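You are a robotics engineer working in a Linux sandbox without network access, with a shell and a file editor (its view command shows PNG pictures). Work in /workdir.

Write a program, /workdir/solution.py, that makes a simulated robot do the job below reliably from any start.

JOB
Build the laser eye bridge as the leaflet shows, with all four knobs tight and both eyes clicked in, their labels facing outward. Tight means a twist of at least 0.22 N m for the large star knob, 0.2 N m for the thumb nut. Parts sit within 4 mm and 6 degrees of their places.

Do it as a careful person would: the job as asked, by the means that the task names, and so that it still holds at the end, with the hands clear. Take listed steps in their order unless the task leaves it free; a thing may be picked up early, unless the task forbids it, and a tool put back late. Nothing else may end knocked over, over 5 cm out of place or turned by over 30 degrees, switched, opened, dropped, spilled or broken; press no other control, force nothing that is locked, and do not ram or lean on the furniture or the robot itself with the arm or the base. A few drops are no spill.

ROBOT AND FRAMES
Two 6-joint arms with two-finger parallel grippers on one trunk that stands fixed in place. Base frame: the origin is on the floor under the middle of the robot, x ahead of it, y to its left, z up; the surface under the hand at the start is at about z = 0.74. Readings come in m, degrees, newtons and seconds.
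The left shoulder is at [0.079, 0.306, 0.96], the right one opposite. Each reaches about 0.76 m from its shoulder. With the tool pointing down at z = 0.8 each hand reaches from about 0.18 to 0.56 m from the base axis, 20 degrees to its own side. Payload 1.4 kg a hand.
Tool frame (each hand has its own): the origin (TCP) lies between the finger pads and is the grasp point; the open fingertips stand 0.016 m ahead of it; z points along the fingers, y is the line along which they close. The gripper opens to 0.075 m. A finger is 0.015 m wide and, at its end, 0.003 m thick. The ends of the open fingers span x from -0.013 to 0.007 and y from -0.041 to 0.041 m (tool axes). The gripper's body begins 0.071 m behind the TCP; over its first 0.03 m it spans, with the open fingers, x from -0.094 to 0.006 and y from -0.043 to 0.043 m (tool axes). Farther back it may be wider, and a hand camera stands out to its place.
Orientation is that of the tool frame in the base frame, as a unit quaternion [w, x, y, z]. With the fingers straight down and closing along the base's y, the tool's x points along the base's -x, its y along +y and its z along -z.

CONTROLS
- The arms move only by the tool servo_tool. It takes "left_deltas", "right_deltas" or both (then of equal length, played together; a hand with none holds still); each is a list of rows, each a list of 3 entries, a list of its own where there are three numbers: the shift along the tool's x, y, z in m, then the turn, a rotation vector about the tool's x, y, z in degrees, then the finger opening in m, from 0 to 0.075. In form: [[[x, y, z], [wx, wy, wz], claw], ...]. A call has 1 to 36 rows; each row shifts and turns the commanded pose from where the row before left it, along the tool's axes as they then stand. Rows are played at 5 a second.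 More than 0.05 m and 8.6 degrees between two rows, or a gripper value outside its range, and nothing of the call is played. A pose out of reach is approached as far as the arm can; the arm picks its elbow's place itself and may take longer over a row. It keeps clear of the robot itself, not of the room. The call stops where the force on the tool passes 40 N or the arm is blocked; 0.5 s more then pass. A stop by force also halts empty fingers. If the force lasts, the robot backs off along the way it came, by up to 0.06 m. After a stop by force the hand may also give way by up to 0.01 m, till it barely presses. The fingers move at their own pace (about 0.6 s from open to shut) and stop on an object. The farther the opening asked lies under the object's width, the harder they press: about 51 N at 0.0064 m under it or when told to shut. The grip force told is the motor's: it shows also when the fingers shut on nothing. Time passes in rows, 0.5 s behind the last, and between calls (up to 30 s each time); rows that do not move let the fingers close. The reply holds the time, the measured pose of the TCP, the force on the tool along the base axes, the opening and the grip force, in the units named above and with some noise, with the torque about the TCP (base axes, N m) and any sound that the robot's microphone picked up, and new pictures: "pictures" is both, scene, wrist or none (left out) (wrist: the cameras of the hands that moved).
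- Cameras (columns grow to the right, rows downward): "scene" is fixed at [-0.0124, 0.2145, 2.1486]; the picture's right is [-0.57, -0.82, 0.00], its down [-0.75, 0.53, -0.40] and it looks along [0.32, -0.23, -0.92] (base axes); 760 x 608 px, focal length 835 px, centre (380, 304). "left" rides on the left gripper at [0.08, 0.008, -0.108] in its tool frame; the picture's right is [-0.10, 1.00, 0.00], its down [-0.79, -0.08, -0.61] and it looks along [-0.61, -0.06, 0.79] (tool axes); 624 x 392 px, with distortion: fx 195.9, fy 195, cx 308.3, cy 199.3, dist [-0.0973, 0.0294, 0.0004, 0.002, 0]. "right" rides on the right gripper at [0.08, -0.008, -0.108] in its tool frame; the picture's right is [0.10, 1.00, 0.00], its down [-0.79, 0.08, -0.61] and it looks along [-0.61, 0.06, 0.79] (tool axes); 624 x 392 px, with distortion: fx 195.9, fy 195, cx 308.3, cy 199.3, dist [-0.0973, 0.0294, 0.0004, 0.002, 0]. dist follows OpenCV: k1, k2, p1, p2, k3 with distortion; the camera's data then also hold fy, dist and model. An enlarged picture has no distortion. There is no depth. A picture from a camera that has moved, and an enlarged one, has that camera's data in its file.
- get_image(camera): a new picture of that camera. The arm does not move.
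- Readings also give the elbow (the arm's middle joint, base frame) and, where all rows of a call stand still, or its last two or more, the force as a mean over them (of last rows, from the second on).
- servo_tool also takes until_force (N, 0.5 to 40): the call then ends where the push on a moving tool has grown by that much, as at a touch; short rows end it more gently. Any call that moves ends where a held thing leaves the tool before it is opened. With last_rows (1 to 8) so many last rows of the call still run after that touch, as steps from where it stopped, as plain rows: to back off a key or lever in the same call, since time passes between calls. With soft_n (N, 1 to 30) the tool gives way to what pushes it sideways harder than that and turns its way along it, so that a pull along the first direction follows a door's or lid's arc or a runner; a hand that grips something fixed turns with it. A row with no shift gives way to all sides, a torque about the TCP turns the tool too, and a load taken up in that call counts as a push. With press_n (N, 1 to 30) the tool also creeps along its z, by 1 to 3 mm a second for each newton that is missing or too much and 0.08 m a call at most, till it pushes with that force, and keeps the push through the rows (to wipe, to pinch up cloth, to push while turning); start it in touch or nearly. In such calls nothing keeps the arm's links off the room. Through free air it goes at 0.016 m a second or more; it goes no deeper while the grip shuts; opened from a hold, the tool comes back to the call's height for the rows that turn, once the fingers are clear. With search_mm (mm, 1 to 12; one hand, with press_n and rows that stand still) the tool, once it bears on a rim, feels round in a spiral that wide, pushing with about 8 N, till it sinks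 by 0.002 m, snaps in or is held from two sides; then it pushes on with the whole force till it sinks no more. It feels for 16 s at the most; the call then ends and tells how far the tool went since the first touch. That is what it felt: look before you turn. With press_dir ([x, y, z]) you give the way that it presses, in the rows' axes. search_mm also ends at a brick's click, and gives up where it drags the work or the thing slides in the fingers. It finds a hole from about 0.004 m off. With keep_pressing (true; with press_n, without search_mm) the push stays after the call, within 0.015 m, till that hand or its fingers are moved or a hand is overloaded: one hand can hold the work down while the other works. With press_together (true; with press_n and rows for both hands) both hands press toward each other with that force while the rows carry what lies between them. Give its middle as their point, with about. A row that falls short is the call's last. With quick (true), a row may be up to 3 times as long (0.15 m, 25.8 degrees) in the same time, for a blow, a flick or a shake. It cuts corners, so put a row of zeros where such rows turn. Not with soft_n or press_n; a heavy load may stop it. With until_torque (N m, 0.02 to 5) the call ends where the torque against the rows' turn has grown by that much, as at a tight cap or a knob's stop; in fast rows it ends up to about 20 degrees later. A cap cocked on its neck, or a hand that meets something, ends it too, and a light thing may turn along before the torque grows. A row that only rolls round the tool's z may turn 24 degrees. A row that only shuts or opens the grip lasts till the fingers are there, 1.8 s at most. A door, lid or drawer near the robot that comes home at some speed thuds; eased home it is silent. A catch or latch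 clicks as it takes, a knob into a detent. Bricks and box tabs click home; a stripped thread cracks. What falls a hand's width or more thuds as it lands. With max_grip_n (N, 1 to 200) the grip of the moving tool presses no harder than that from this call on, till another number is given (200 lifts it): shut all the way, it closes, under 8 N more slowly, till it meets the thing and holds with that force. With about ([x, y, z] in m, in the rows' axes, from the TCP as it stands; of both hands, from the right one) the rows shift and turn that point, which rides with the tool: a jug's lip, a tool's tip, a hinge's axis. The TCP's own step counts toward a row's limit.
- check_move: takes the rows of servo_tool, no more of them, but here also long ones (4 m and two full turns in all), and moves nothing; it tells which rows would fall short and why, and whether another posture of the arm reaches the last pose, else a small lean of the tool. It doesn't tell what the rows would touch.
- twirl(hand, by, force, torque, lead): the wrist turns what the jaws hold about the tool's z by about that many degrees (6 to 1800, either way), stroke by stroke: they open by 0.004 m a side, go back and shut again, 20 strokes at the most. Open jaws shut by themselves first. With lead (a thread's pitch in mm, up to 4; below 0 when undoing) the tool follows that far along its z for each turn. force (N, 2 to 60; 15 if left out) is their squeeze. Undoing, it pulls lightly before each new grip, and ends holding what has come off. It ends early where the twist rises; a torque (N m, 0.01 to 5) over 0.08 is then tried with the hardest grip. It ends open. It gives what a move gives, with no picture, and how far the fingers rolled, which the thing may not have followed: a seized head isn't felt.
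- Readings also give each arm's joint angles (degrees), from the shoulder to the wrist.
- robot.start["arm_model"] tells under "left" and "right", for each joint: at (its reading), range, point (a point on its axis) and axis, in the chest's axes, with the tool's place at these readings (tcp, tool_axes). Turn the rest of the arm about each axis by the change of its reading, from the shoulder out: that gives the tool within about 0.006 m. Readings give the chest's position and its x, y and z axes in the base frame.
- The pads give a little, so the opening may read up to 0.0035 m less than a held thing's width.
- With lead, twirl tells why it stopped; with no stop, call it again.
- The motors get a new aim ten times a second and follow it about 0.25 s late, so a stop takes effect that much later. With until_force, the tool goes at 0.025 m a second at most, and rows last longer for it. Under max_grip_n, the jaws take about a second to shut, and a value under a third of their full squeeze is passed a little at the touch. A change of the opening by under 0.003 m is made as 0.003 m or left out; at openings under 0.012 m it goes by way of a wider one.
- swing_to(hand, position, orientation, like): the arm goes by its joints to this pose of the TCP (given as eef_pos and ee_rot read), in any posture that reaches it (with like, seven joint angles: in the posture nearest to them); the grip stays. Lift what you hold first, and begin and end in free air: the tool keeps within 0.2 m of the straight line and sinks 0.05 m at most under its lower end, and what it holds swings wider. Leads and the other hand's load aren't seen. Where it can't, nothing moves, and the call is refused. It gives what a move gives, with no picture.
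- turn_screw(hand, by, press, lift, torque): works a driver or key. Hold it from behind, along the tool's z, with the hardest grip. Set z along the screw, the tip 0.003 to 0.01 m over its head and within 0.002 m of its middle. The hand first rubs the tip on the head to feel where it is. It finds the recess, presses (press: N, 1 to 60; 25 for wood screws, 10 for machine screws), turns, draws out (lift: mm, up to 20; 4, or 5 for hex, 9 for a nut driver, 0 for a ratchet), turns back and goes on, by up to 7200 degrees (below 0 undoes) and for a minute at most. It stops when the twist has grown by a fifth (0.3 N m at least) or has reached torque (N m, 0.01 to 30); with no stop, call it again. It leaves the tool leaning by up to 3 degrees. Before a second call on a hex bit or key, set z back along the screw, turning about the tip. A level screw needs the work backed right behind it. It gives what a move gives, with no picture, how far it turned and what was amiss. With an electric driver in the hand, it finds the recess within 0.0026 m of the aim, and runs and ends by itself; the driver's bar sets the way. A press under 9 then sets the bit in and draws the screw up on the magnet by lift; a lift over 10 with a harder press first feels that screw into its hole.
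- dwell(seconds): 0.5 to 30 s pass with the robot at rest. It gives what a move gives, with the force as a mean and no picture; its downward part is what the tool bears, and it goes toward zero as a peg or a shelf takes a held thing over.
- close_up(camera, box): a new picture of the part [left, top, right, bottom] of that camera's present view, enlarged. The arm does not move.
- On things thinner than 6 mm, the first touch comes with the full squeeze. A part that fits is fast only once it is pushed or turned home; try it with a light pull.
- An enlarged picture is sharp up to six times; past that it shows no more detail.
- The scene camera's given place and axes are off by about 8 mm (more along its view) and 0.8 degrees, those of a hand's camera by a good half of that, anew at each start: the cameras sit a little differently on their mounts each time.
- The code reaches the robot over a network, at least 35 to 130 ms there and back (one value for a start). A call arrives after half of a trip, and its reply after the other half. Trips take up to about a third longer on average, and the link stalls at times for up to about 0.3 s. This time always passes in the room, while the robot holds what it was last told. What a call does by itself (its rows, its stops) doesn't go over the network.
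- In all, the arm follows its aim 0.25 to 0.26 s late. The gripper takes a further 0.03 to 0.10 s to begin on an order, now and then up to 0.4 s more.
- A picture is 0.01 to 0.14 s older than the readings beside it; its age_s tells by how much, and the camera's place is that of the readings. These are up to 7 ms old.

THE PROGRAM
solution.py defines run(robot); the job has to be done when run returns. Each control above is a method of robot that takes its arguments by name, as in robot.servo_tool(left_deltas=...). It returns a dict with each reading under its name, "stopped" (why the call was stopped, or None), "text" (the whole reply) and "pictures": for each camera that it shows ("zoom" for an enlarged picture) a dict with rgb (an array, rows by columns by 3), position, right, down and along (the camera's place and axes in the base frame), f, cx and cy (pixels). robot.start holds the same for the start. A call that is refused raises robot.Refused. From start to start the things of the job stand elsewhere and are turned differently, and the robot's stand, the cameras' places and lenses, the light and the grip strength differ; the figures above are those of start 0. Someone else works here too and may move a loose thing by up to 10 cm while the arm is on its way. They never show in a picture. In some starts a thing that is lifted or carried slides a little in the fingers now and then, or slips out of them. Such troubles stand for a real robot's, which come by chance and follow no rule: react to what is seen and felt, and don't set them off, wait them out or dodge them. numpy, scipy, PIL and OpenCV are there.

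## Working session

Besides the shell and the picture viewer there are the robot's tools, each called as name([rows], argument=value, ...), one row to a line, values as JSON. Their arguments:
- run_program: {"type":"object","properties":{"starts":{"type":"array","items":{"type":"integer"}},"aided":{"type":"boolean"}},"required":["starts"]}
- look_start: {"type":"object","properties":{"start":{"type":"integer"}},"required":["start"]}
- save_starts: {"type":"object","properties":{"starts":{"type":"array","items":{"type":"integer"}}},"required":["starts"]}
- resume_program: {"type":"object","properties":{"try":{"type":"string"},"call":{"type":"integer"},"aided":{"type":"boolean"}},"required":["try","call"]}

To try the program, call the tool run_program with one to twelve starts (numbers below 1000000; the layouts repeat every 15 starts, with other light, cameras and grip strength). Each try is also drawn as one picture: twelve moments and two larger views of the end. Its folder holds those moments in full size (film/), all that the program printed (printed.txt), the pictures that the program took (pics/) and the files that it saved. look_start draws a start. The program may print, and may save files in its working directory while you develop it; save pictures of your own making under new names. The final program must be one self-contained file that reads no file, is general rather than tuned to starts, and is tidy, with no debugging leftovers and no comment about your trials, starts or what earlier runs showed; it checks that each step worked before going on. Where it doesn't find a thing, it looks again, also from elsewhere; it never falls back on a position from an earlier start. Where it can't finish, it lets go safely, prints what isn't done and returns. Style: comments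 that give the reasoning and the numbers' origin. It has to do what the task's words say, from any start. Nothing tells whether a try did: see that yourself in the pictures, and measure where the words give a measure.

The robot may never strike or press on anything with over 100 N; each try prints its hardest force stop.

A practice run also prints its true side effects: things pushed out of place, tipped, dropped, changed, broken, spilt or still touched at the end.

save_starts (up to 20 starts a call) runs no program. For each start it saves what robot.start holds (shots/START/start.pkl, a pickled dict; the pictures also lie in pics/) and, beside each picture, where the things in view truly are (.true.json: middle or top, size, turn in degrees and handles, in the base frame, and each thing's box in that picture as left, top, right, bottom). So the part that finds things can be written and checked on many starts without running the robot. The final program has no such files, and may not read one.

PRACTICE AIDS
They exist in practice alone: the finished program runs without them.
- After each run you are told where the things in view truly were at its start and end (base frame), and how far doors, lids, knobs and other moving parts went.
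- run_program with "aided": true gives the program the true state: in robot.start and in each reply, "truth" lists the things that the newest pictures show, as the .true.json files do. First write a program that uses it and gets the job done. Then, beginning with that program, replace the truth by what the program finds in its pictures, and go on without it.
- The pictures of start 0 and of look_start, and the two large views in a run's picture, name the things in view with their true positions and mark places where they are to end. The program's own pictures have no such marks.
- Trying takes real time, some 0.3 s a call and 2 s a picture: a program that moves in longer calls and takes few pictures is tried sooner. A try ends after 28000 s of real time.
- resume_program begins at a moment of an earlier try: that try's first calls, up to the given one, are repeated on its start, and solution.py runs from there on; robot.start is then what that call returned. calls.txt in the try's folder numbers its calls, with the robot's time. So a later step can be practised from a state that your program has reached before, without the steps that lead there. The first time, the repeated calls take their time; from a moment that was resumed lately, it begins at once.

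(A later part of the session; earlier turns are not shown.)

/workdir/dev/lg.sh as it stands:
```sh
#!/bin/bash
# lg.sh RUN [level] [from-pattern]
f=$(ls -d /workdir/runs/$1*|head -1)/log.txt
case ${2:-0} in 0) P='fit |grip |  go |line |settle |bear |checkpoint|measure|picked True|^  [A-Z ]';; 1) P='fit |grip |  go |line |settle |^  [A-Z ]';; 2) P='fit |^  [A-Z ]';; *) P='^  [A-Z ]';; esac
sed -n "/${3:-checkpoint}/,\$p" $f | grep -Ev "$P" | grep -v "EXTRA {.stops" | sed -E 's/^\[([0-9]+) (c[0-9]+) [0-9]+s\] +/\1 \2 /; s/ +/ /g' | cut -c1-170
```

run_program(starts=[92,93,94,95,96,97,98,99,100,101,102,104])

```text
start 92: the program ran to its end; ended at 2664 s after 1501 calls; force stops 0; side effects: none; picture: runs/051_start92/film.png
truly, at the start (base frame, m): cross bar middle [0.675, -0.198, 0.754], turned 86.0 degrees; bridge post middle [0.63, 0.32, 0.823], turned -90.0 degrees; height spacer middle [0.357, 0.082, 0.749], turned -174.0 degrees; sensor hanger middle [0.536, -0.247, 0.769], turned -32.0 degrees; bridge post middle [0.63, 0.26, 0.823], turned -90.0 degrees; height spacer middle [0.604, 0.416, 0.749], turned 30.0 degrees; sensor hanger middle [0.564, -0.13, 0.769], turned 123.0 degrees; reflector strip middle [0.389, -0.473, 0.748], turned 136.0 degrees; large star knob middle [0.486, 0.276, 0.753], turned -149.0 degrees; thumb nut middle [0.432, 0.082, 0.753], turned 0.0 degrees; laser eye middle [0.237, -0.171, 0.748], turned 25.0 degrees; large star knob middle [0.535, 0.358, 0.753], turned -169.0 degrees; thumb nut middle [0.562, 0.231, 0.753], turned 74.0 degrees; laser eye middle [0.356, -0.147, 0.748], turned 157.0 degrees
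truly, at the end (base frame, m): cross bar middle [0.506, -0.001, 0.893], turned 90.0 degrees; bridge post middle [0.505, -0.125, 0.827], turned -91.0 degrees; height spacer middle [0.505, -0.124, 0.87], turned 148.0 degrees; sensor hanger middle [0.494, -0.046, 0.87], turned -90.0 degrees; bridge post middle [0.505, 0.125, 0.827], turned -91.0 degrees; height spacer middle [0.505, 0.125, 0.87], turned 12.0 degrees; sensor hanger middle [0.494, 0.044, 0.87], turned -90.0 degrees; reflector strip middle [0.483, 0.0, 0.756], turned -90.0 degrees; large star knob middle [0.505, 0.125, 0.908], turned 179.0 degrees; thumb nut middle [0.506, 0.044, 0.912], turned -64.0 degrees; laser eye middle [0.483, -0.046, 0.87], turned -91.0 degrees; large star knob middle [0.505, -0.125, 0.908], turned 119.0 degrees; thumb nut middle [0.506, -0.046, 0.912], turned 58.0 degrees; laser eye middle [0.483, 0.044, 0.87], turned -90.0 degrees
done 14

start 93: the program ran to its end; ended at 2827 s after 1184 calls; force stops 0; side effects: none; picture: runs/051_start93/film.png
truly, at the start (base frame, m): cross bar middle [0.628, -0.046, 0.754], turned 86.0 degrees; bridge post middle [0.63, 0.37, 0.823], turned -90.0 degrees; height spacer middle [0.396, 0.048, 0.749], turned 169.0 degrees; sensor hanger middle [0.735, -0.189, 0.769], turned 142.0 degrees; bridge post middle [0.63, 0.31, 0.823], turned -90.0 degrees; height spacer middle [0.531, 0.45, 0.749], turned -49.0 degrees; sensor hanger middle [0.421, -0.384, 0.769], turned 2.0 degrees; reflector strip middle [0.52, -0.203, 0.748], turned 162.0 degrees; large star knob middle [0.438, 0.19, 0.753], turned 134.0 degrees; thumb nut middle [0.373, 0.35, 0.753], turned -90.0 degrees; laser eye middle [0.622, -0.456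, 0.748], turned -18.0 degrees; large star knob middle [0.607, 0.185, 0.753], turned 132.0 degrees; thumb nut middle [0.372, 0.395, 0.753], turned 167.0 degrees; laser eye middle [0.516, -0.415, 0.748], turned 144.0 degrees
truly, at the end (base frame, m): cross bar middle [0.505, 0.049, 0.893], turned 90.0 degrees; bridge post middle [0.505, 0.175, 0.827], turned -92.0 degrees; height spacer middle [0.505, -0.075, 0.87], turned 138.0 degrees; sensor hanger middle [0.741, -0.219, 0.755], turned -168.0 degrees; bridge post middle [0.505, -0.075, 0.827], turned 179.0 degrees; height spacer middle [0.505, 0.174, 0.87], turned -91.0 degrees; sensor hanger middle [0.495, 0.004, 0.87], turned -90.0 degrees; reflector strip middle [0.482, 0.05, 0.756], turned -90.0 degrees; large star knob middle [0.505, -0.075, 0.908], turned 103.0 degrees; thumb nut middle [0.373, 0.35, 0.753], turned -90.0 degrees; laser eye middle [0.622, -0.456, 0.748], turned -18.0 degrees; large star knob middle [0.505, 0.175, 0.908], turned 129.0 degrees; thumb nut middle [0.372, 0.395, 0.753], turned 167.0 degrees; laser eye middle [0.516, -0.415, 0.748], turned 144.0 degrees
done 9

start 94: the program ran to its end; ended at 2450 s after 1366 calls; force stops 0; side effects: none; picture: runs/051_start94/film.png
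truly, at the start (base frame, m): cross bar middle [0.616, -0.102, 0.754], turned 83.0 degrees; bridge post middle [0.63, 0.32, 0.823], turned -90.0 degrees; height spacer middle [0.563, 0.277, 0.749], turned 45.0 degrees; sensor hanger middle [0.419, -0.14, 0.769], turned -75.0 degrees; bridge post middle [0.63, 0.26, 0.823], turned -90.0 degrees; height spacer middle [0.564, 0.164, 0.749], turned 34.0 degrees; sensor hanger middle [0.432, -0.324, 0.769], turned -168.0 degrees; reflector strip middle [0.328, -0.421, 0.748], turned -14.0 degrees; large star knob middle [0.339, 0.06, 0.753], turned -18.0 degrees; thumb nut middle [0.471, 0.47, 0.753], turned -156.0 degrees; laser eye middle [0.582, -0.392, 0.748], turned -98.0 degrees; large star knob middle [0.567, 0.081, 0.753], turned 12.0 degrees; thumb nut middle [0.398, 0.384, 0.753], turned 160.0 degrees; laser eye middle [0.704, -0.262, 0.748], turned 173.0 degrees
truly, at the end (base frame, m): cross bar middle [0.505, -0.001, 0.893], turned 90.0 degrees; bridge post middle [0.505, -0.125, 0.827], turned -91.0 degrees; height spacer middle [0.505, -0.125, 0.87], turned 15.0 degrees; sensor hanger middle [0.493, 0.044, 0.87], turned -90.0 degrees; bridge post middle [0.505, 0.125, 0.827], turned -91.0 degrees; height spacer middle [0.504, 0.125, 0.87], turned 4.0 degrees; sensor hanger middle [0.493, -0.045, 0.87], turned -90.0 degrees; reflector strip middle [0.483, 0.0, 0.756], turned 90.0 degrees; large star knob middle [0.505, -0.125, 0.908], turned -70.0 degrees; thumb nut middle [0.505, -0.046, 0.912], turned 173.0 degrees; laser eye middle [0.482, -0.045, 0.87], turned -90.0 degrees; large star knob middle [0.505, 0.125, 0.908], turned -1.0 degrees; thumb nut middle [0.505, 0.044, 0.912], turned 174.0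 degrees; laser eye middle [0.482, 0.044, 0.87], turned -90.0 degrees
done 14

start 95: the program ran to its end; ended at 2280 s after 1343 calls; force stops 0; side effects: none; picture: runs/051_start95/film.png
truly, at the start (base frame, m): cross bar middle [0.619, -0.218, 0.754], turned -67.0 degrees; bridge post middle [0.63, 0.42, 0.823], turned -90.0 degrees; height spacer middle [0.574, 0.131, 0.749], turned -69.0 degrees; sensor hanger middle [0.583, -0.406, 0.769], turned -148.0 degrees; bridge post middle [0.63, 0.36, 0.823], turned -90.0 degrees; height spacer middle [0.276, 0.366, 0.749], turned 129.0 degrees; sensor hanger middle [0.262, 0.053, 0.769], turned 70.0 degrees; reflector strip middle [0.436, -0.24, 0.748], turned 176.0 degrees; large star knob middle [0.583, 0.275, 0.753], turned 101.0 degrees; thumb nut middle [0.624, 0.223, 0.753], turned 16.0 degrees; laser eye middle [0.342, -0.061, 0.748], turned 79.0 degrees; large star knob middle [0.418, 0.556, 0.753], turned -55.0 degrees; thumb nut middle [0.555, 0.34, 0.753], turned -128.0 degrees; laser eye middle [0.395, -0.173, 0.748], turned -107.0 degrees
truly, at the end (base frame, m): cross bar middle [0.505, 0.1, 0.893], turned -90.0 degrees; bridge post middle [0.505, 0.225, 0.827], turned -91.0 degrees; height spacer middle [0.505, -0.026, 0.87], turned -105.0 degrees; sensor hanger middle [0.493, 0.055, 0.87], turned -90.0 degrees; bridge post middle [0.505, -0.025, 0.827], turned -91.0 degrees; height spacer middle [0.505, 0.224, 0.87], turned -20.0 degrees; sensor hanger middle [0.494, 0.145, 0.87], turned -90.0 degrees; reflector strip middle [0.482, 0.1, 0.756], turned -90.0 degrees; large star knob middle [0.505, 0.225, 0.908], turned 83.0 degrees; thumb nut middle [0.505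, 0.145, 0.912], turned 16.0 degrees; laser eye middle [0.482, 0.055, 0.87], turned -90.0 degrees; large star knob middle [0.505, -0.025, 0.908], turned -129.0 degrees; thumb nut middle [0.505, 0.055, 0.912], turned -178.0 degrees; laser eye middle [0.482, 0.145, 0.87], turned -90.0 degrees
done 14

start 96: the program ran to its end; ended at 506 s after 220 calls; force stops 0; side effects: none; picture: runs/051_start96/film.png
truly, at the start (base frame, m): cross bar middle [0.619, -0.233, 0.754], turned -87.0 degrees; bridge post middle [0.63, 0.27, 0.823], turned -90.0 degrees; height spacer middle [0.408, -0.043, 0.749], turned 44.0 degrees; sensor hanger middle [0.756, -0.32, 0.769], turned -125.0 degrees; bridge post middle [0.63, 0.21, 0.823], turned -90.0 degrees; height spacer middle [0.672, 0.084, 0.749], turned 17.0 degrees; sensor hanger middle [0.362, -0.464, 0.769], turned -42.0 degrees; reflector strip middle [0.675, -0.447, 0.748], turned -81.0 degrees; large star knob middle [0.436, 0.423, 0.753], turned 68.0 degrees; thumb nut middle [0.283, 0.147, 0.753], turned 177.0 degrees; laser eye middle [0.47, -0.495, 0.748], turned 70.0 degrees; large star knob middle [0.597, 0.076, 0.753], turned 16.0 degrees; thumb nut middle [0.551, 0.28, 0.753], turned -154.0 degrees; laser eye middle [0.545, -0.31, 0.748], turned -12.0 degrees
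truly, at the end (base frame, m): cross bar middle [0.619, -0.233, 0.754], turned -87.0 degrees; bridge post middle [0.63, 0.27, 0.823], turned -90.0 degrees; height spacer middle [0.408, -0.043, 0.749], turned 44.0 degrees; sensor hanger middle [0.756, -0.32, 0.769], turned -125.0 degrees; bridge post middle [0.63, 0.21, 0.823], turned -90.0 degrees; height spacer middle [0.672, 0.084, 0.749], turned 17.0 degrees; sensor hanger middle [0.362, -0.464, 0.769], turned -42.0 degrees; reflector strip middle [0.324, -0.062, 0.748], turned 106.0 degrees; large star knob middle [0.436, 0.423, 0.753], turned 68.0 degrees; thumb nut middle [0.283, 0.147, 0.753], turned 177.0 degrees; laser eye middle [0.47, -0.495, 0.748], turned 70.0 degrees; large star knob middle [0.597, 0.076, 0.753], turned 16.0 degrees; thumb nut middle [0.551, 0.28, 0.753], turned -154.0 degrees; laser eye middle [0.545, -0.31, 0.748], turned -12.0 degrees
done 0

start 97: the program ran to its end; ended at 2362 s after 1366 calls; force stops 0; side effects: none; picture: runs/051_start97/film.png
truly, at the start (base frame, m): cross bar middle [0.626, -0.08, 0.754], turned 75.0 degrees; bridge post middle [0.63, 0.27, 0.823], turned -90.0 degrees; height spacer middle [0.552, 0.299, 0.749], turned -128.0 degrees; sensor hanger middle [0.442, -0.122, 0.769], turned -86.0 degrees; bridge post middle [0.63, 0.21, 0.823], turned -90.0 degrees; height spacer middle [0.343, 0.282, 0.749], turned -56.0 degrees; sensor hanger middle [0.602, -0.322, 0.769], turned -30.0 degrees; reflector strip middle [0.338, -0.34, 0.748], turned 55.0 degrees; large star knob middle [0.419, 0.047, 0.753], turned 86.0 degrees; thumb nut middle [0.627, 0.343, 0.753], turned -20.0 degrees; laser eye middle [0.371, -0.228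, 0.748], turned 122.0 degrees; large star knob middle [0.421, 0.218, 0.753], turned 2.0 degrees; thumb nut middle [0.476, 0.34, 0.753], turned 88.0 degrees; laser eye middle [0.534, -0.424, 0.748], turned 47.0 degrees
truly, at the end (base frame, m): cross bar middle [0.505, -0.051, 0.893], turned 90.0 degrees; bridge post middle [0.505, -0.175, 0.827], turned -91.0 degrees; height spacer middle [0.505, 0.075, 0.87], turned -161.0 degrees; sensor hanger middle [0.494, -0.006, 0.87], turned -90.0 degrees; bridge post middle [0.505, 0.075, 0.827], turned -91.0 degrees; height spacer middle [0.506, -0.175, 0.87], turned -83.0 degrees; sensor hanger middle [0.493, -0.095, 0.87], turned -90.0 degrees; reflector strip middle [0.483, -0.05, 0.756], turned -90.0 degrees; large star knob middle [0.505, -0.175, 0.908], turned 97.0 degrees; thumb nut middle [0.505, -0.096, 0.912], turned -20.0 degrees; laser eye middle [0.482, -0.095, 0.87], turned -90.0 degrees; large star knob middle [0.505, 0.075, 0.908], turned 56.0 degrees; thumb nut middle [0.505, -0.006, 0.912], turned -6.0 degrees; laser eye middle [0.482, -0.006, 0.87], turned -91.0 degrees
done 14

start 98: the program ran to its end; ended at 2343 s after 1373 calls; force stops 1, the hardest at 40 N; side effects: none; picture: runs/051_start98/film.png
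truly, at the start (base frame, m): cross bar middle [0.345, 0.086, 0.754], turned -84.0 degrees; bridge post middle [0.63, 0.42, 0.823], turned -90.0 degrees; height spacer middle [0.564, 0.223, 0.749], turned 147.0 degrees; sensor hanger middle [0.489, -0.425, 0.769], turned -51.0 degrees; bridge post middle [0.63, 0.36, 0.823], turned -90.0 degrees; height spacer middle [0.679, 0.275, 0.749], turned 72.0 degrees; sensor hanger middle [0.455, -0.103, 0.769], turned -22.0 degrees; reflector strip middle [0.443, -0.286, 0.748], turned 69.0 degrees; large star knob middle [0.426, 0.11, 0.753], turned -17.0 degrees; thumb nut middle [0.525, 0.43, 0.753], turned -111.0 degrees; laser eye middle [0.762, -0.323, 0.748], turned -75.0 degrees; large star knob middle [0.579, 0.173, 0.753], turned 83.0 degrees; thumb nut middle [0.741, 0.272, 0.753], turned 42.0 degrees; laser eye middle [0.556, -0.092, 0.748], turned -113.0 degrees
truly, at the end (base frame, m): cross bar middle [0.505, 0.099, 0.893], turned -90.0 degrees; bridge post middle [0.505, 0.225, 0.827], turned -92.0 degrees; height spacer middle [0.505, 0.225, 0.87], turned 149.0 degrees; sensor hanger middle [0.494, 0.143, 0.87], turned -90.0 degrees; bridge post middle [0.505, -0.025, 0.827], turned 179.0 degrees; height spacer middle [0.505, -0.026, 0.87], turned 23.0 degrees; sensor hanger middle [0.494, 0.054, 0.87], turned -90.0 degrees; reflector strip middle [0.483, 0.1, 0.756], turned 90.0 degrees; large star knob middle [0.505, -0.025, 0.908], turned -3.0 degrees; thumb nut middle [0.505, 0.054, 0.912], turned 180.0 degrees; laser eye middle [0.482, 0.143, 0.87], turned -90.0 degrees; large star knob middle [0.505, 0.225, 0.908], turned 128.0 degrees; thumb nut middle [0.505, 0.144, 0.912], turned -5.0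 degrees; laser eye middle [0.482, 0.054, 0.87], turned -90.0 degrees
done 14

start 99: the program ran to its end; ended at 2655 s after 1543 calls; force stops 0; side effects: none; picture: runs/051_start99/film.png
truly, at the start (base frame, m): cross bar middle [0.662, -0.242, 0.754], turned 3.0 degrees; bridge post middle [0.63, 0.42, 0.823], turned -90.0 degrees; height spacer middle [0.599, 0.532, 0.749], turned 154.0 degrees; sensor hanger middle [0.422, -0.265, 0.769], turned -178.0 degrees; bridge post middle [0.63, 0.36, 0.823], turned -90.0 degrees; height spacer middle [0.251, 0.452, 0.749], turned 88.0 degrees; sensor hanger middle [0.585, -0.342, 0.769], turned 93.0 degrees; reflector strip middle [0.405, -0.138, 0.748], turned 153.0 degrees; large star knob middle [0.594, 0.244, 0.753], turned 141.0 degrees; thumb nut middle [0.382, 0.141, 0.753], turned 107.0 degrees; laser eye middle [0.562, -0.103, 0.748], turned -9.0 degrees; large star knob middle [0.566, 0.144, 0.753], turned -147.0 degrees; thumb nut middle [0.442, 0.299, 0.753], turned -46.0 degrees; laser eye middle [0.405, 0.016, 0.748], turned -127.0 degrees
truly, at the end (base frame, m): cross bar middle [0.505, 0.099, 0.893], turned 90.0 degrees; bridge post middle [0.505, 0.225, 0.827], turned -91.0 degrees; height spacer middle [0.506, -0.025, 0.87], turned 90.0 degrees; sensor hanger middle [0.494, 0.054, 0.87], turned -90.0 degrees; bridge post middle [0.505, -0.025, 0.827], turned 179.0 degrees; height spacer middle [0.505, 0.224, 0.87], turned -87.0 degrees; sensor hanger middle [0.493, 0.145, 0.87], turned -90.0 degrees; reflector strip middle [0.483, 0.1, 0.756], turned 90.0 degrees; large star knob middle [0.505, -0.025, 0.908], turned 159.0 degrees; thumb nut middle [0.505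, 0.144, 0.912], turned 58.0 degrees; laser eye middle [0.482, 0.145, 0.87], turned -90.0 degrees; large star knob middle [0.505, 0.225, 0.908], turned -98.0 degrees; thumb nut middle [0.505, 0.054, 0.912], turned -3.0 degrees; laser eye middle [0.482, 0.054, 0.87], turned -90.0 degrees
done 14

start 100: the program ran to its end; ended at 2355 s after 1360 calls; force stops 0; side effects: none; picture: runs/051_start100/film.png
truly, at the start (base frame, m): cross bar middle [0.698, -0.297, 0.754], turned -106.0 degrees; bridge post middle [0.63, 0.42, 0.823], turned -90.0 degrees; height spacer middle [0.545, 0.503, 0.749], turned -38.0 degrees; sensor hanger middle [0.416, 0.013, 0.769], turned 172.0 degrees; bridge post middle [0.63, 0.36, 0.823], turned -90.0 degrees; height spacer middle [0.597, 0.114, 0.749], turned 66.0 degrees; sensor hanger middle [0.477, -0.179, 0.769], turned -65.0 degrees; reflector strip middle [0.559, -0.338, 0.748], turned 56.0 degrees; large star knob middle [0.474, 0.361, 0.753], turned -66.0 degrees; thumb nut middle [0.357, 0.172, 0.753], turned -75.0 degrees; laser eye middle [0.38, -0.106, 0.748], turned -136.0 degrees; large star knob middle [0.66, 0.498, 0.753], turned 24.0 degrees; thumb nut middle [0.595, 0.215, 0.753], turned -179.0 degrees; laser eye middle [0.227, -0.124, 0.748], turned -179.0 degrees
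truly, at the end (base frame, m): cross bar middle [0.505, 0.1, 0.893], turned -90.0 degrees; bridge post middle [0.505, 0.225, 0.827], turned -92.0 degrees; height spacer middle [0.505, -0.024, 0.87], turned -105.0 degrees; sensor hanger middle [0.493, 0.146, 0.87], turned -90.0 degrees; bridge post middle [0.505, -0.025, 0.827], turned 179.0 degrees; height spacer middle [0.504, 0.225, 0.87], turned 73.0 degrees; sensor hanger middle [0.493, 0.055, 0.87], turned -90.0 degrees; reflector strip middle [0.483, 0.1, 0.756], turned 90.0 degrees; large star knob middle [0.505, -0.025, 0.908], turned -80.0 degrees; thumb nut middle [0.505, 0.055, 0.912], turned -2.0 degrees; laser eye middle [0.482, 0.146, 0.87], turned -90.0 degrees; large star knob middle [0.505, 0.225, 0.908], turned -1.0 degrees; thumb nut middle [0.505, 0.145, 0.912], turned -175.0 degrees; laser eye middle [0.482, 0.055, 0.87], turned -90.0 degrees
done 14

start 101: the program ran to its end; ended at 2414 s after 1367 calls; force stops 0; side effects: none; picture: runs/051_start101/film.png
truly, at the start (base frame, m): cross bar middle [0.662, -0.182, 0.754], turned -81.0 degrees; bridge post middle [0.63, 0.27, 0.823], turned -90.0 degrees; height spacer middle [0.562, 0.029, 0.749], turned 51.0 degrees; sensor hanger middle [0.571, -0.185, 0.769], turned 23.0 degrees; bridge post middle [0.63, 0.21, 0.823], turned -90.0 degrees; height spacer middle [0.418, 0.07, 0.749], turned -70.0 degrees; sensor hanger middle [0.517, -0.393, 0.769], turned 111.0 degrees; reflector strip middle [0.406, -0.328, 0.748], turned -33.0 degrees; large star knob middle [0.598, 0.103, 0.753], turned -12.0 degrees; thumb nut middle [0.459, 0.302, 0.753], turned 159.0 degrees; laser eye middle [0.406, -0.083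, 0.748], turned -105.0 degrees; large star knob middle [0.66, 0.107, 0.753], turned 33.0 degrees; thumb nut middle [0.351, 0.088, 0.753], turned -41.0 degrees; laser eye middle [0.54, -0.278, 0.748], turned 123.0 degrees
truly, at the end (base frame, m): cross bar middle [0.505, -0.051, 0.893], turned -90.0 degrees; bridge post middle [0.505, -0.175, 0.827], turned -91.0 degrees; height spacer middle [0.505, 0.074, 0.87], turned 65.0 degrees; sensor hanger middle [0.493, -0.005, 0.87], turned -90.0 degrees; bridge post middle [0.505, 0.075, 0.827], turned -91.0 degrees; height spacer middle [0.506, -0.176, 0.87], turned -86.0 degrees; sensor hanger middle [0.494, -0.095, 0.87], turned -90.0 degrees; reflector strip middle [0.482, -0.05, 0.756], turned 90.0 degrees; large star knob middle [0.505, -0.175, 0.908], turned 160.0 degrees; thumb nut middle [0.505, -0.006, 0.912], turned 169.0 degrees; laser eye middle [0.482, -0.095, 0.87], turned -90.0 degrees; large star knob middle [0.505, 0.075, 0.908], turned 15.0 degrees; thumb nut middle [0.505, -0.096, 0.912], turned -73.0 degrees; laser eye middle [0.482, -0.005, 0.87], turned -90.0 degrees
done 14

start 102: the program ran to its end; ended at 2200 s after 1281 calls; force stops 0; side effects: none; picture: runs/051_start102/film.png
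truly, at the start (base frame, m): cross bar middle [0.651, -0.1, 0.754], turned -88.0 degrees; bridge post middle [0.63, 0.42, 0.823], turned -90.0 degrees; height spacer middle [0.485, 0.391, 0.749], turned -124.0 degrees; sensor hanger middle [0.478, -0.082, 0.769], turned -64.0 degrees; bridge post middle [0.63, 0.36, 0.823], turned -90.0 degrees; height spacer middle [0.461, 0.556, 0.749], turned 80.0 degrees; sensor hanger middle [0.38, -0.042, 0.769], turned 68.0 degrees; reflector strip middle [0.428, -0.408, 0.748], turned -2.0 degrees; large star knob middle [0.422, 0.172, 0.753], turned 52.0 degrees; thumb nut middle [0.346, 0.298, 0.753], turned 131.0 degrees; laser eye middle [0.378, 0.049, 0.748], turned -42.0 degrees; large star knob middle [0.559, 0.234, 0.753], turned -39.0 degrees; thumb nut middle [0.639, 0.227, 0.753], turned -53.0 degrees; laser eye middle [0.605, 0.133, 0.748], turned -82.0 degrees
truly, at the end (base frame, m): cross bar middle [0.505, 0.099, 0.893], turned -90.0 degrees; bridge post middle [0.505, 0.225, 0.827], turned -91.0 degrees; height spacer middle [0.505, 0.225, 0.87], turned -147.0 degrees; sensor hanger middle [0.493, 0.145, 0.87], turned -90.0 degrees; bridge post middle [0.505, -0.025, 0.827], turned 179.0 degrees; height spacer middle [0.505, -0.025, 0.87], turned 39.0 degrees; sensor hanger middle [0.493, 0.053, 0.87], turned -90.0 degrees; reflector strip middle [0.483, 0.1, 0.756], turned -90.0 degrees; large star knob middle [0.505, -0.025, 0.908], turned 50.0 degrees; thumb nut middle [0.505, 0.144, 0.912], turned 167.0 degrees; laser eye middle [0.482, 0.053, 0.87], turned -90.0 degrees; large star knob middle [0.505, 0.225, 0.908], turned -47.0 degrees; thumb nut middle [0.505, 0.054, 0.912], turned -76.0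 degrees; laser eye middle [0.482, 0.145, 0.87], turned -90.0 degrees
solution.py:2870: UserWarning: Gimbal lock detected. Setting third angle to zero since it is not possible to uniquely determine all angles.
  h=lambda *a,**k:g(f,*a,**k)
done 14

start 104: the program ran to its end; ended at 2359 s after 1351 calls; force stops 0; side effects: none; picture: runs/051_start104/film.png
truly, at the start (base frame, m): cross bar middle [0.66, -0.146, 0.754], turned 75.0 degrees; bridge post middle [0.63, 0.22, 0.823], turned -90.0 degrees; height spacer middle [0.379, -0.112, 0.749], turned 121.0 degrees; sensor hanger middle [0.411, -0.263, 0.769], turned -25.0 degrees; bridge post middle [0.63, 0.16, 0.823], turned -90.0 degrees; height spacer middle [0.586, 0.073, 0.749], turned 58.0 degrees; sensor hanger middle [0.396, -0.353, 0.769], turned -38.0 degrees; reflector strip middle [0.709, -0.538, 0.748], turned -50.0 degrees; large star knob middle [0.355, 0.193, 0.753], turned -133.0 degrees; thumb nut middle [0.563, -0.03, 0.753], turned -134.0 degrees; laser eye middle [0.371, -0.174, 0.748], turned -95.0 degrees; large star knob middle [0.285, -0.041, 0.753], turned 89.0 degrees; thumb nut middle [0.561, 0.27, 0.753], turned 133.0 degrees; laser eye middle [0.455, -0.554, 0.748], turned 95.0 degrees
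truly, at the end (base frame, m): cross bar middle [0.505, -0.101, 0.893], turned 90.0 degrees; bridge post middle [0.505, -0.225, 0.827], turned -91.0 degrees; height spacer middle [0.506, -0.226, 0.87], turned 85.0 degrees; sensor hanger middle [0.494, -0.056, 0.87], turned -90.0 degrees; bridge post middle [0.505, 0.025, 0.827], turned -91.0 degrees; height spacer middle [0.505, 0.024, 0.87], turned 45.0 degrees; sensor hanger middle [0.494, -0.146, 0.87], turned -90.0 degrees; reflector strip middle [0.482, -0.1, 0.756], turned 90.0 degrees; large star knob middle [0.505, 0.025, 0.908], turned 177.0 degrees; thumb nut middle [0.506, -0.146, 0.912], turned -126.0 degrees; laser eye middle [0.483, -0.146, 0.87], turned -90.0 degrees; large star knob middle [0.505, -0.225, 0.908], turned -21.0 degrees; thumb nut middle [0.505, -0.056, 0.912], turned 115.0 degrees; laser eye middle [0.482, -0.056, 0.87], turned -89.0 degrees
done 14
```

```bash
cd /workdir && ls && ls runs | tail -30
```

```text
dev
keep
leaf.png
pics
runs
shots
solution.py
src
src_ctx10
src_ctx11
src_ctx13
src_ctx8
src_ctx9
src_run039
src_run042
src_run043
src_run046
src_run050
src_run051
start0
v.png
v0.png
v1.png
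v2.png
046_start77
046_start78
046_start79
047_start75
048_start67
049_start71
050_start80
050_start81
050_start82
050_start83
050_start84
050_start85
050_start86
050_start87
050_start88
050_start89
050_start90
050_start91
051_start100
051_start101
051_start102
051_start104
051_start92
051_start93
051_start94
051_start95
051_start96
051_start97
051_start98
051_start99
```

```bash
cd /workdir && cat dev/mis.sh dev/seg.sh dev/mk.sh; timeout 60 dev/mis.sh 051 | cut -c1-220 | head -150
```

```text
#!/bin/bash
# mishaps per run
for d in /workdir/runs/$1*; do echo "== ${d##*/} $(tail -1 $d/printed.txt)"; grep -E "PRINT|STOPPED|EXTRA|SIGHT|ASIDE|picked False|scan [a-z]+ [-+]|Error|GiveUp" $d/log.txt | grep -v "torque grew\|raise \|EXTRA {.stops\|picked False" | sed -E 's/^\[([0-9]+) (c[0-9]+) [0-9]+s\] +/\2 /; s/PRINT Step not done, as //; s/; trying again.//; s/; the commanded.*//; s/ +/ /g; s/in hand pinch//' | awk -v from=${2:-75} '{c=substr($1,2)+0; if(c>0&&c<from)next; k=$0; sub(/^c[0-9]+ /,"",k); if(k==p){n++}else{if(p!="")print l (n>1?" x" n:""); l=substr($0,1,150);p=k;n=1}} END{print l (n>1?" x" n:"")}'; done
#!/bin/bash
# seg.sh RUN_startS level from to
/workdir/dev/lg.sh $1 $2 | awk -v a=$3 -v b=$4 '{c=substr($2,2)+0; if(c>=a&&c<=b){$1="";print}}' | sed -E 's/ seat-nominal.*//' | cut -c1-${5:-150}
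#!/bin/bash
# usage: [UPTO=n] mk.sh dev/rX.py [checkpoint file]; builds /workdir/solution.py from src + dev hooks
cd /workdir; cat src/*.py dev/hooks.py dev/log.py "$1" > solution.py; echo "UPTO=${UPTO:-14}" >> solution.py
[ -n "$2" ] && echo "STATE='$(base64 -w0 $2)'" >> solution.py
python -c "import solution"
== 051_start100 done 14
c75 scan scene +leaflet [795. 117. 809.] up[-0. -0. 1.] +reflector strip [ 559. -339. 748.] up[-0. -0. 1.] +spacer [598. 113. 749.] up[0. 0. 1.] +spac
c1276 EXTRA {'heard': 'snap'} x2
== 051_start101 done 14
c75 scan scene +leaflet [ 858. -105. 808.] up[-0. -0. 1.] +reflector strip [ 406. -328. 748.] up[ 0. -0. 1.] +thumb nut [461. 303. 756.] up[-0. -0. 1.
c1262 EXTRA {'heard': 'snap'} x2
== 051_start102 done 14
c75 scan scene +leaflet [824. 178. 807.] up[ 0. -0. 1.] +reflector strip [ 415. -414. 751.] up[-0. 0. 1.] +spacer [465. 549. 749.] up[-0. 0. 1.] +spac
c1153 EXTRA {'heard': 'snap'} x2
== 051_start104 done 14
c488 SIGHT star knob False [0.00 0.00 0.00 | 0.00 0.00 0.00] pic 0
c491 scan scene +star knob [294. 259. 758.] up[-0. 0. 1.]
c1186 the laser eye has slid in the fingers
c1245 EXTRA {'heard': 'snap'} x2
== 051_start92 done 14
c76 scan scene +leaflet [846. 119. 809.] up[-0. -0. 1.] +reflector strip [ 390. -471. 748.] up[-0. 0. 1.] +spacer [598. 420. 749.] up[ 0. -0. 1.] +spa
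c702 the hanger has slid in the fingers
c727 STOPPED servo_tool stopped in row 12 (left hand): the held thing left the tool
c727 EXTRA {'heard': 'thud'}
c728 the left hand did not get there (stopped in row 12 (left hand): the held thing left the tool
c732 scan scene +hanger [406. 73. 755.] up[ 0. 0.9 -0.5]
c744 the hanger has slid in the fingers
c786 scan scene -thumb nut [429. 86. 756.] +thumb nut [437. 142. 756.] up[ 0. -0. 1.] +hanger [ 339. -333. 756.] up[ 0. -0.9 0.5]
c887 the hanger does not go into its seat
c1418 EXTRA {'heard': 'snap'} x2
== 051_start93 done 9
c76 scan scene +leaflet [808. 86. 809.] up[ 0. -0. 1.] +reflector strip [ 517. -205. 749.] up[-0. 0. 1.] +thumb nut [374. 349. 756.] up[0. 0. 1.] +spa
c97 scan right +hanger [ 419. -393. 760.] up[-0. -0. 1.]
c656 STOPPED servo_tool stopped in row 4 (right hand): the held thing left the tool
c657 the right hand did not get there (stopped in row 4 (right hand): the held thing left the tool
c673 scan right +hanger [ 417. -380. 756.] up[ 0. -0.9 0.5]
c783 the hanger does not go into its seat
c834 STOPPED servo_tool stopped in row 6 (right hand): the held thing left the tool
c835 the right hand did not get there (stopped in row 6 (right hand): the held thing left the tool
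c845 scan scene +hanger [ 715. -218. 755.] up[ 0. -0.9 0.5]
c855 the fingers have missed the hanger
c865 scan scene +hanger [ 738. -213. 755.] up[ 0. -0.9 0.5]
c875 the fingers have missed the hanger
c889 scan right +hanger [ 737. -212. 756.] up[-0. -0.9 0.5]
c889 the hanger is out of reach
c904 scan right +hanger [ 736. -212. 756.] up[ 0. -0.9 0.5]
c904 the hanger is out of reach
c918 scan right +hanger [ 736. -212. 756.] up[-0. -0.9 0.5]
c918 the hanger is out of reach
c933 scan right +hanger [ 736. -211. 756.] up[-0. -0.9 0.5]
c933 the hanger is out of reach
c948 scan right +hanger [ 736. -212. 756.] up[-0. -0.9 0.5]
c948 the hanger is out of reach
c964 scan right +hanger [ 736. -213. 756.] up[-0. -0.9 0.5]
c964 the hanger is out of reach
c978 scan right +hanger [ 736. -213. 756.] up[-0. -0.9 0.5]
c978 the hanger is out of reach
c993 scan right +hanger [ 736. -212. 756.] up[-0. -0.9 0.5]
c993 the hanger is out of reach
c1008 scan right +hanger [ 736. -213. 756.] up[-0. -0.9 0.5]
c1008 the hanger is out of reach
c1023 scan right +hanger [ 736. -213. 756.] up[-0. -0.9 0.5]
c1023 the hanger is out of reach
c1037 scan right +hanger [ 736. -212. 756.] up[-0. -0.9 0.5]
c1037 the hanger is out of reach
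c1051 scan right +hanger [ 736. -212. 756.] up[-0. -0.9 0.5]
c1051 the hanger is out of reach
c1065 scan right +hanger [ 737. -211. 756.] up[-0. -0.9 0.5]
c1065 the hanger is out of reach
c1080 scan right +hanger [ 736. -212. 756.] up[-0. -0.9 0.5]
c1080 the hanger is out of reach
c1095 scan right +hanger [ 736. -212. 756.] up[-0. -0.9 0.5]
c1095 the hanger is out of reach
c1109 scan right +hanger [ 736. -212. 756.] up[-0. -0.9 0.5]
c1109 the hanger is out of reach
c1124 scan right +hanger [ 736. -212. 756.] up[-0. -0.9 0.5]
c1124 the hanger is out of reach
c1138 scan right +hanger [ 736. -212. 756.] up[-0. -0.9 0.5]
c1138 the hanger is out of reach
c1153 scan right +hanger [ 736. -212. 756.] up[-0. -0.9 0.5]
c1153 the hanger is out of reach
c1168 scan right +hanger [ 736. -211. 756.] up[-0. -0.9 0.5]
c1168 the hanger is out of reach
c1182 scan right +hanger [ 736. -212. 757.] up[-0. -0.9 0.5]
c1182 the hanger is out of reach
== 051_start94 done 14
c79 scan scene +leaflet [852. 3. 808.] up[ 0. -0. 1.] +reflector strip [ 322. -423. 749.] up[-0. 0. 1.] +spacer [560. 274. 749.] up[ 0. -0. 1.] +thumb
c1206 STOPPED servo_tool stopped in row 6 (right hand): the held thing left the tool
c1207 the right hand did not get there (stopped in row 6 (right hand): the held thing left the tool
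c1211 scan scene +laser eye [ 681. -678. 748.] up[ 0. 1. -0.]
c1214 SIGHT laser eye False [0.00 0.00 0.00 | 0.00 0.00 0.00] pic 0
c1219 scan scene +laser eye [ 350. -323. 750.] up[-0. 1. 0.]
c1263 EXTRA {'heard': 'snap'} x2
== 051_start95 done 14
c77 scan scene +leaflet [843. 85. 809.] up[ 0. -0. 1.] +reflector strip [ 433. -246. 748.] up[-0. -0. 1.] +spacer [577. 122. 749.] up[0. 0. 1.] +space
c84 SIGHT reflector strip False [0.00 0.00 0.00 | 0.00 0.00 0.00] pic 0
c88 scan scene +reflector strip [ 372. -269. 748.] up[-0. -0. 1.]
c1262 EXTRA {'heard': 'snap'} x2
== 051_start96 done 0
c78 scan scene +leaflet [865. -59. 809.] up[ 0. -0. 1.] +reflector strip [ 676. -461. 750.] up[-0. -0. 1.] +spacer [681. 69. 749.] up[ 0. -0. 1.] +thu
c96 ASIDE reflector strip
c99 the right hand did not get there (it fell short of its aim)
c100 ASIDE reflector strip
c103 the right hand did not get there (it fell short of its aim)
c104 ASIDE reflector strip
c107 the right hand did not get there (it fell short of its aim)
c108 ASIDE reflector strip
c111 the right hand did not get there (it fell short of its aim)
c112 ASIDE reflector strip
c115 the right hand did not get there (it fell short of its aim)
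c116 ASIDE reflector strip
c119 the right hand did not get there (it fell short of its aim)
c120 ASIDE reflector strip
c124 the right hand did not get there (it fell short of its aim)
c125 ASIDE reflector strip
c128 the right hand did not get there (it fell short of its aim)
c129 ASIDE reflector strip
c132 the right hand did not get there (it fell short of its aim)
c133 ASIDE reflector strip
c136 the right hand did not get there (it fell short of its aim)
c137 ASIDE reflector strip
c140 the right hand did not get there (it fell short of its aim)
c141 ASIDE reflector strip
c144 the right hand did not get there (it fell short of its aim)
c145 ASIDE reflector strip
c148 the right hand did not get there (it fell short of its aim)
c149 ASIDE reflector strip
c152 the right hand did not get there (it fell short of its aim)
c154 ASIDE reflector strip
c157 the right hand did not get there (it fell short of its aim)
c158 ASIDE reflector strip
c161 the right hand did not get there (it fell short of its aim)
c162 ASIDE reflector strip
c165 the right hand did not get there (it fell short of its aim)
c166 ASIDE reflector strip
c169 the right hand did not get there (it fell short of its aim)
c170 ASIDE reflector strip
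c173 the right hand did not get there (it fell short of its aim)
c174 ASIDE reflector strip
c177 the right hand did not get there (it fell short of its aim)
c178 ASIDE reflector strip
c181 the right hand did not get there (it fell short of its aim)
c182 ASIDE reflector strip
c185 the right hand did not get there (it fell short of its aim)
c186 ASIDE reflector strip
c189 the right hand did not get there (it fell short of its aim)
c191 ASIDE reflector strip
c194 the right hand did not get there (it fell short of its aim)
c196 ASIDE reflector strip
c199 the right hand did not get there (it fell short of its aim)
c201 ASIDE reflector strip
c203 the right hand did not get there (it fell short of its aim)
c205 ASIDE reflector strip
c207 the right hand did not get there (it fell short of its aim)
c209 ASIDE reflector strip
```

```bash
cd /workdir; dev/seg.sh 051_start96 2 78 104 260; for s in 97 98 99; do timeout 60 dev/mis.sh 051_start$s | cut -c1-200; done
```

```text
 c78 === checkpoint 78 reflector strip
 c79 scan scene
 c80 go right [-18. 59. 53. 21. -4. 1.] err [ 0.05 -0.95 0.28 0.44 -0.32 0.36] 70s
 c81 votes reflector strip [1. 0.] 0.18/0.06 pic 2
 c81 === checkpoint 81 reflector strip
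 c82 scan scene
 c82 PICK reflector strip [ 674.07 -460.66 747.36] right cost 16.6 tilt 50 open 69 pinch [-18. 0. 16.]
 c83 grip 69.0 -> 69.1 0.1 moved [2.34 -0.64 1.87 | -0.22 -0.70 0.07]
 c84 go right [-9. 68. 54. 16. 28. 27.] err [-0.16 -0.25 0.87 -0.29 -0.26 -0.21] 5s
 c86 settle [3.16 0.90 0.00 | -0.19 -0.53 -0.13] -> [-0.24 -0.57 0.38 | -0.64 0.67 -0.45] True 1
 c87 line err [-2.30 1.74 -2.03 | 0.14 0.17 -0.07] F [-7.2, 0.5, 1.0] sag [ 0.04 0.22 -0.14 0.43 0.22 -0.05]
 c88 settle [-2.01 1.91 0.00 | 0.22 0.06 -0.02] -> [-2.01 1.91 0.00 | 0.22 0.06 -0.02] True 0
 c89 line err [-1.24 -0.61 -2.51 | 0.08 0.32 0.12] F [0.4, 0.2, 1.7] sag [ 0.01 0.27 -0.11 0.42 0.16 -0.1 ]
 c91 settle [-1.24 -0.61 -2.51 | 0.08 0.32 0.12] -> [1.05 -0.13 1.04 | -0.90 -0.19 -0.34] True 2
 c93 grip 0.0 -> 23.2 59.8 moved [0.48 0.19 0.40 | 0.01 -0.13 0.02]
 c94 line err [4.85 -0.82 9.31 | -0.16 -0.94 -0.00] F [-2.3, -0.2, -1.6] sag [-0.03 0.19 -1.23 0.5 0.17 -0.1 ]
 c96 picked True moved [-0.01 0.11 -0.30 | -0.18 -0.04 -0.11] in hand pinch [-3.23 -3.85 22.53]
 c96 === checkpoint 96 reflector strip held
 c96 ASIDE reflector strip
 c97 go right [ 13. 39. 108. 47. -43. 66.] err [-0.13 -0.06 -1.02 0.1 0.44 0.03] 9s
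 c99 PRINT Step not done, as the right hand did not get there (it fell short of its aim); trying again.
 c100 === checkpoint 100 reflector strip held
 c100 ASIDE reflector strip
 c101 go right [ 3. 45. 101. 62. -38. 47.] err [ 0.2 0.24 -0.73 0.25 -0.14 -0.09] 4s
 c103 PRINT Step not done, as the right hand did not get there (it fell short of its aim); trying again.
 c104 === checkpoint 104 reflector strip held
 c104 ASIDE reflector strip
== 051_start97 done 14
c77 scan scene +leaflet [830. 6. 808.] up[-0. -0. 1.] +reflector strip [ 320. -347. 748.] up[-0. 0. 1.] +thumb nut [627. 329. 757.] up[-0. -0. 1.] +sp
c1262 EXTRA {'heard': 'snap'} x2
== 051_start98 done 14
c1268 the right hand did not get there (it fell short of its aim)
c1278 EXTRA {'heard': 'snap'}
c1287 SIGHT laser eye True [5.71 -0.11 -2.61 | -0.02 0.09 0.03] pic 489
c1294 STOPPED servo_tool stopped in row 4 (right hand): the force on the tool passed its limit at 40 N (the readings are from after the stop)
c1295 the right hand did not get there (stopped in row 4 (right hand): the force on the tool passed its limit at 40 N (the readings are from after the
c1366 EXTRA {'heard': 'snap'}
== 051_start99 done 14
c75 scan scene +leaflet [842. 79. 807.] up[-0. -0. 1.] +reflector strip [ 403. -140. 749.] up[-0. 0. 1.] +spacer [593. 531. 749.] up[-0. 0. 1.] +space
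c120 SIGHT star knob False [0.00 0.00 0.00 | 0.00 0.00 0.00] pic 0
c126 scan scene +star knob [658. 147. 757.] up[ 0. -0. 1.]
c714 STOPPED servo_tool stopped in row 5 (right hand): the held thing left the tool
c715 the right hand did not get there (stopped in row 5 (right hand): the held thing left the tool
c723 scan scene +hanger [ 399. -263. 756.] up[-0. -0.9 0.5]
c872 STOPPED servo_tool stopped in row 8 (right hand): the held thing left the tool
c873 the right hand did not get there (stopped in row 8 (right hand): the held thing left the tool
c877 scan scene +hanger [ 454. -296. 757.] up[ 0. -0.9 0.5]
c888 STOPPED servo_tool stopped in row 6 (right hand): the held thing left the tool
c889 the right hand did not get there (stopped in row 6 (right hand): the held thing left the tool
c897 scan scene +hanger [ 406. -240. 757.] up[ 0. -0.9 0.5]
c1458 EXTRA {'heard': 'snap'} x2
```

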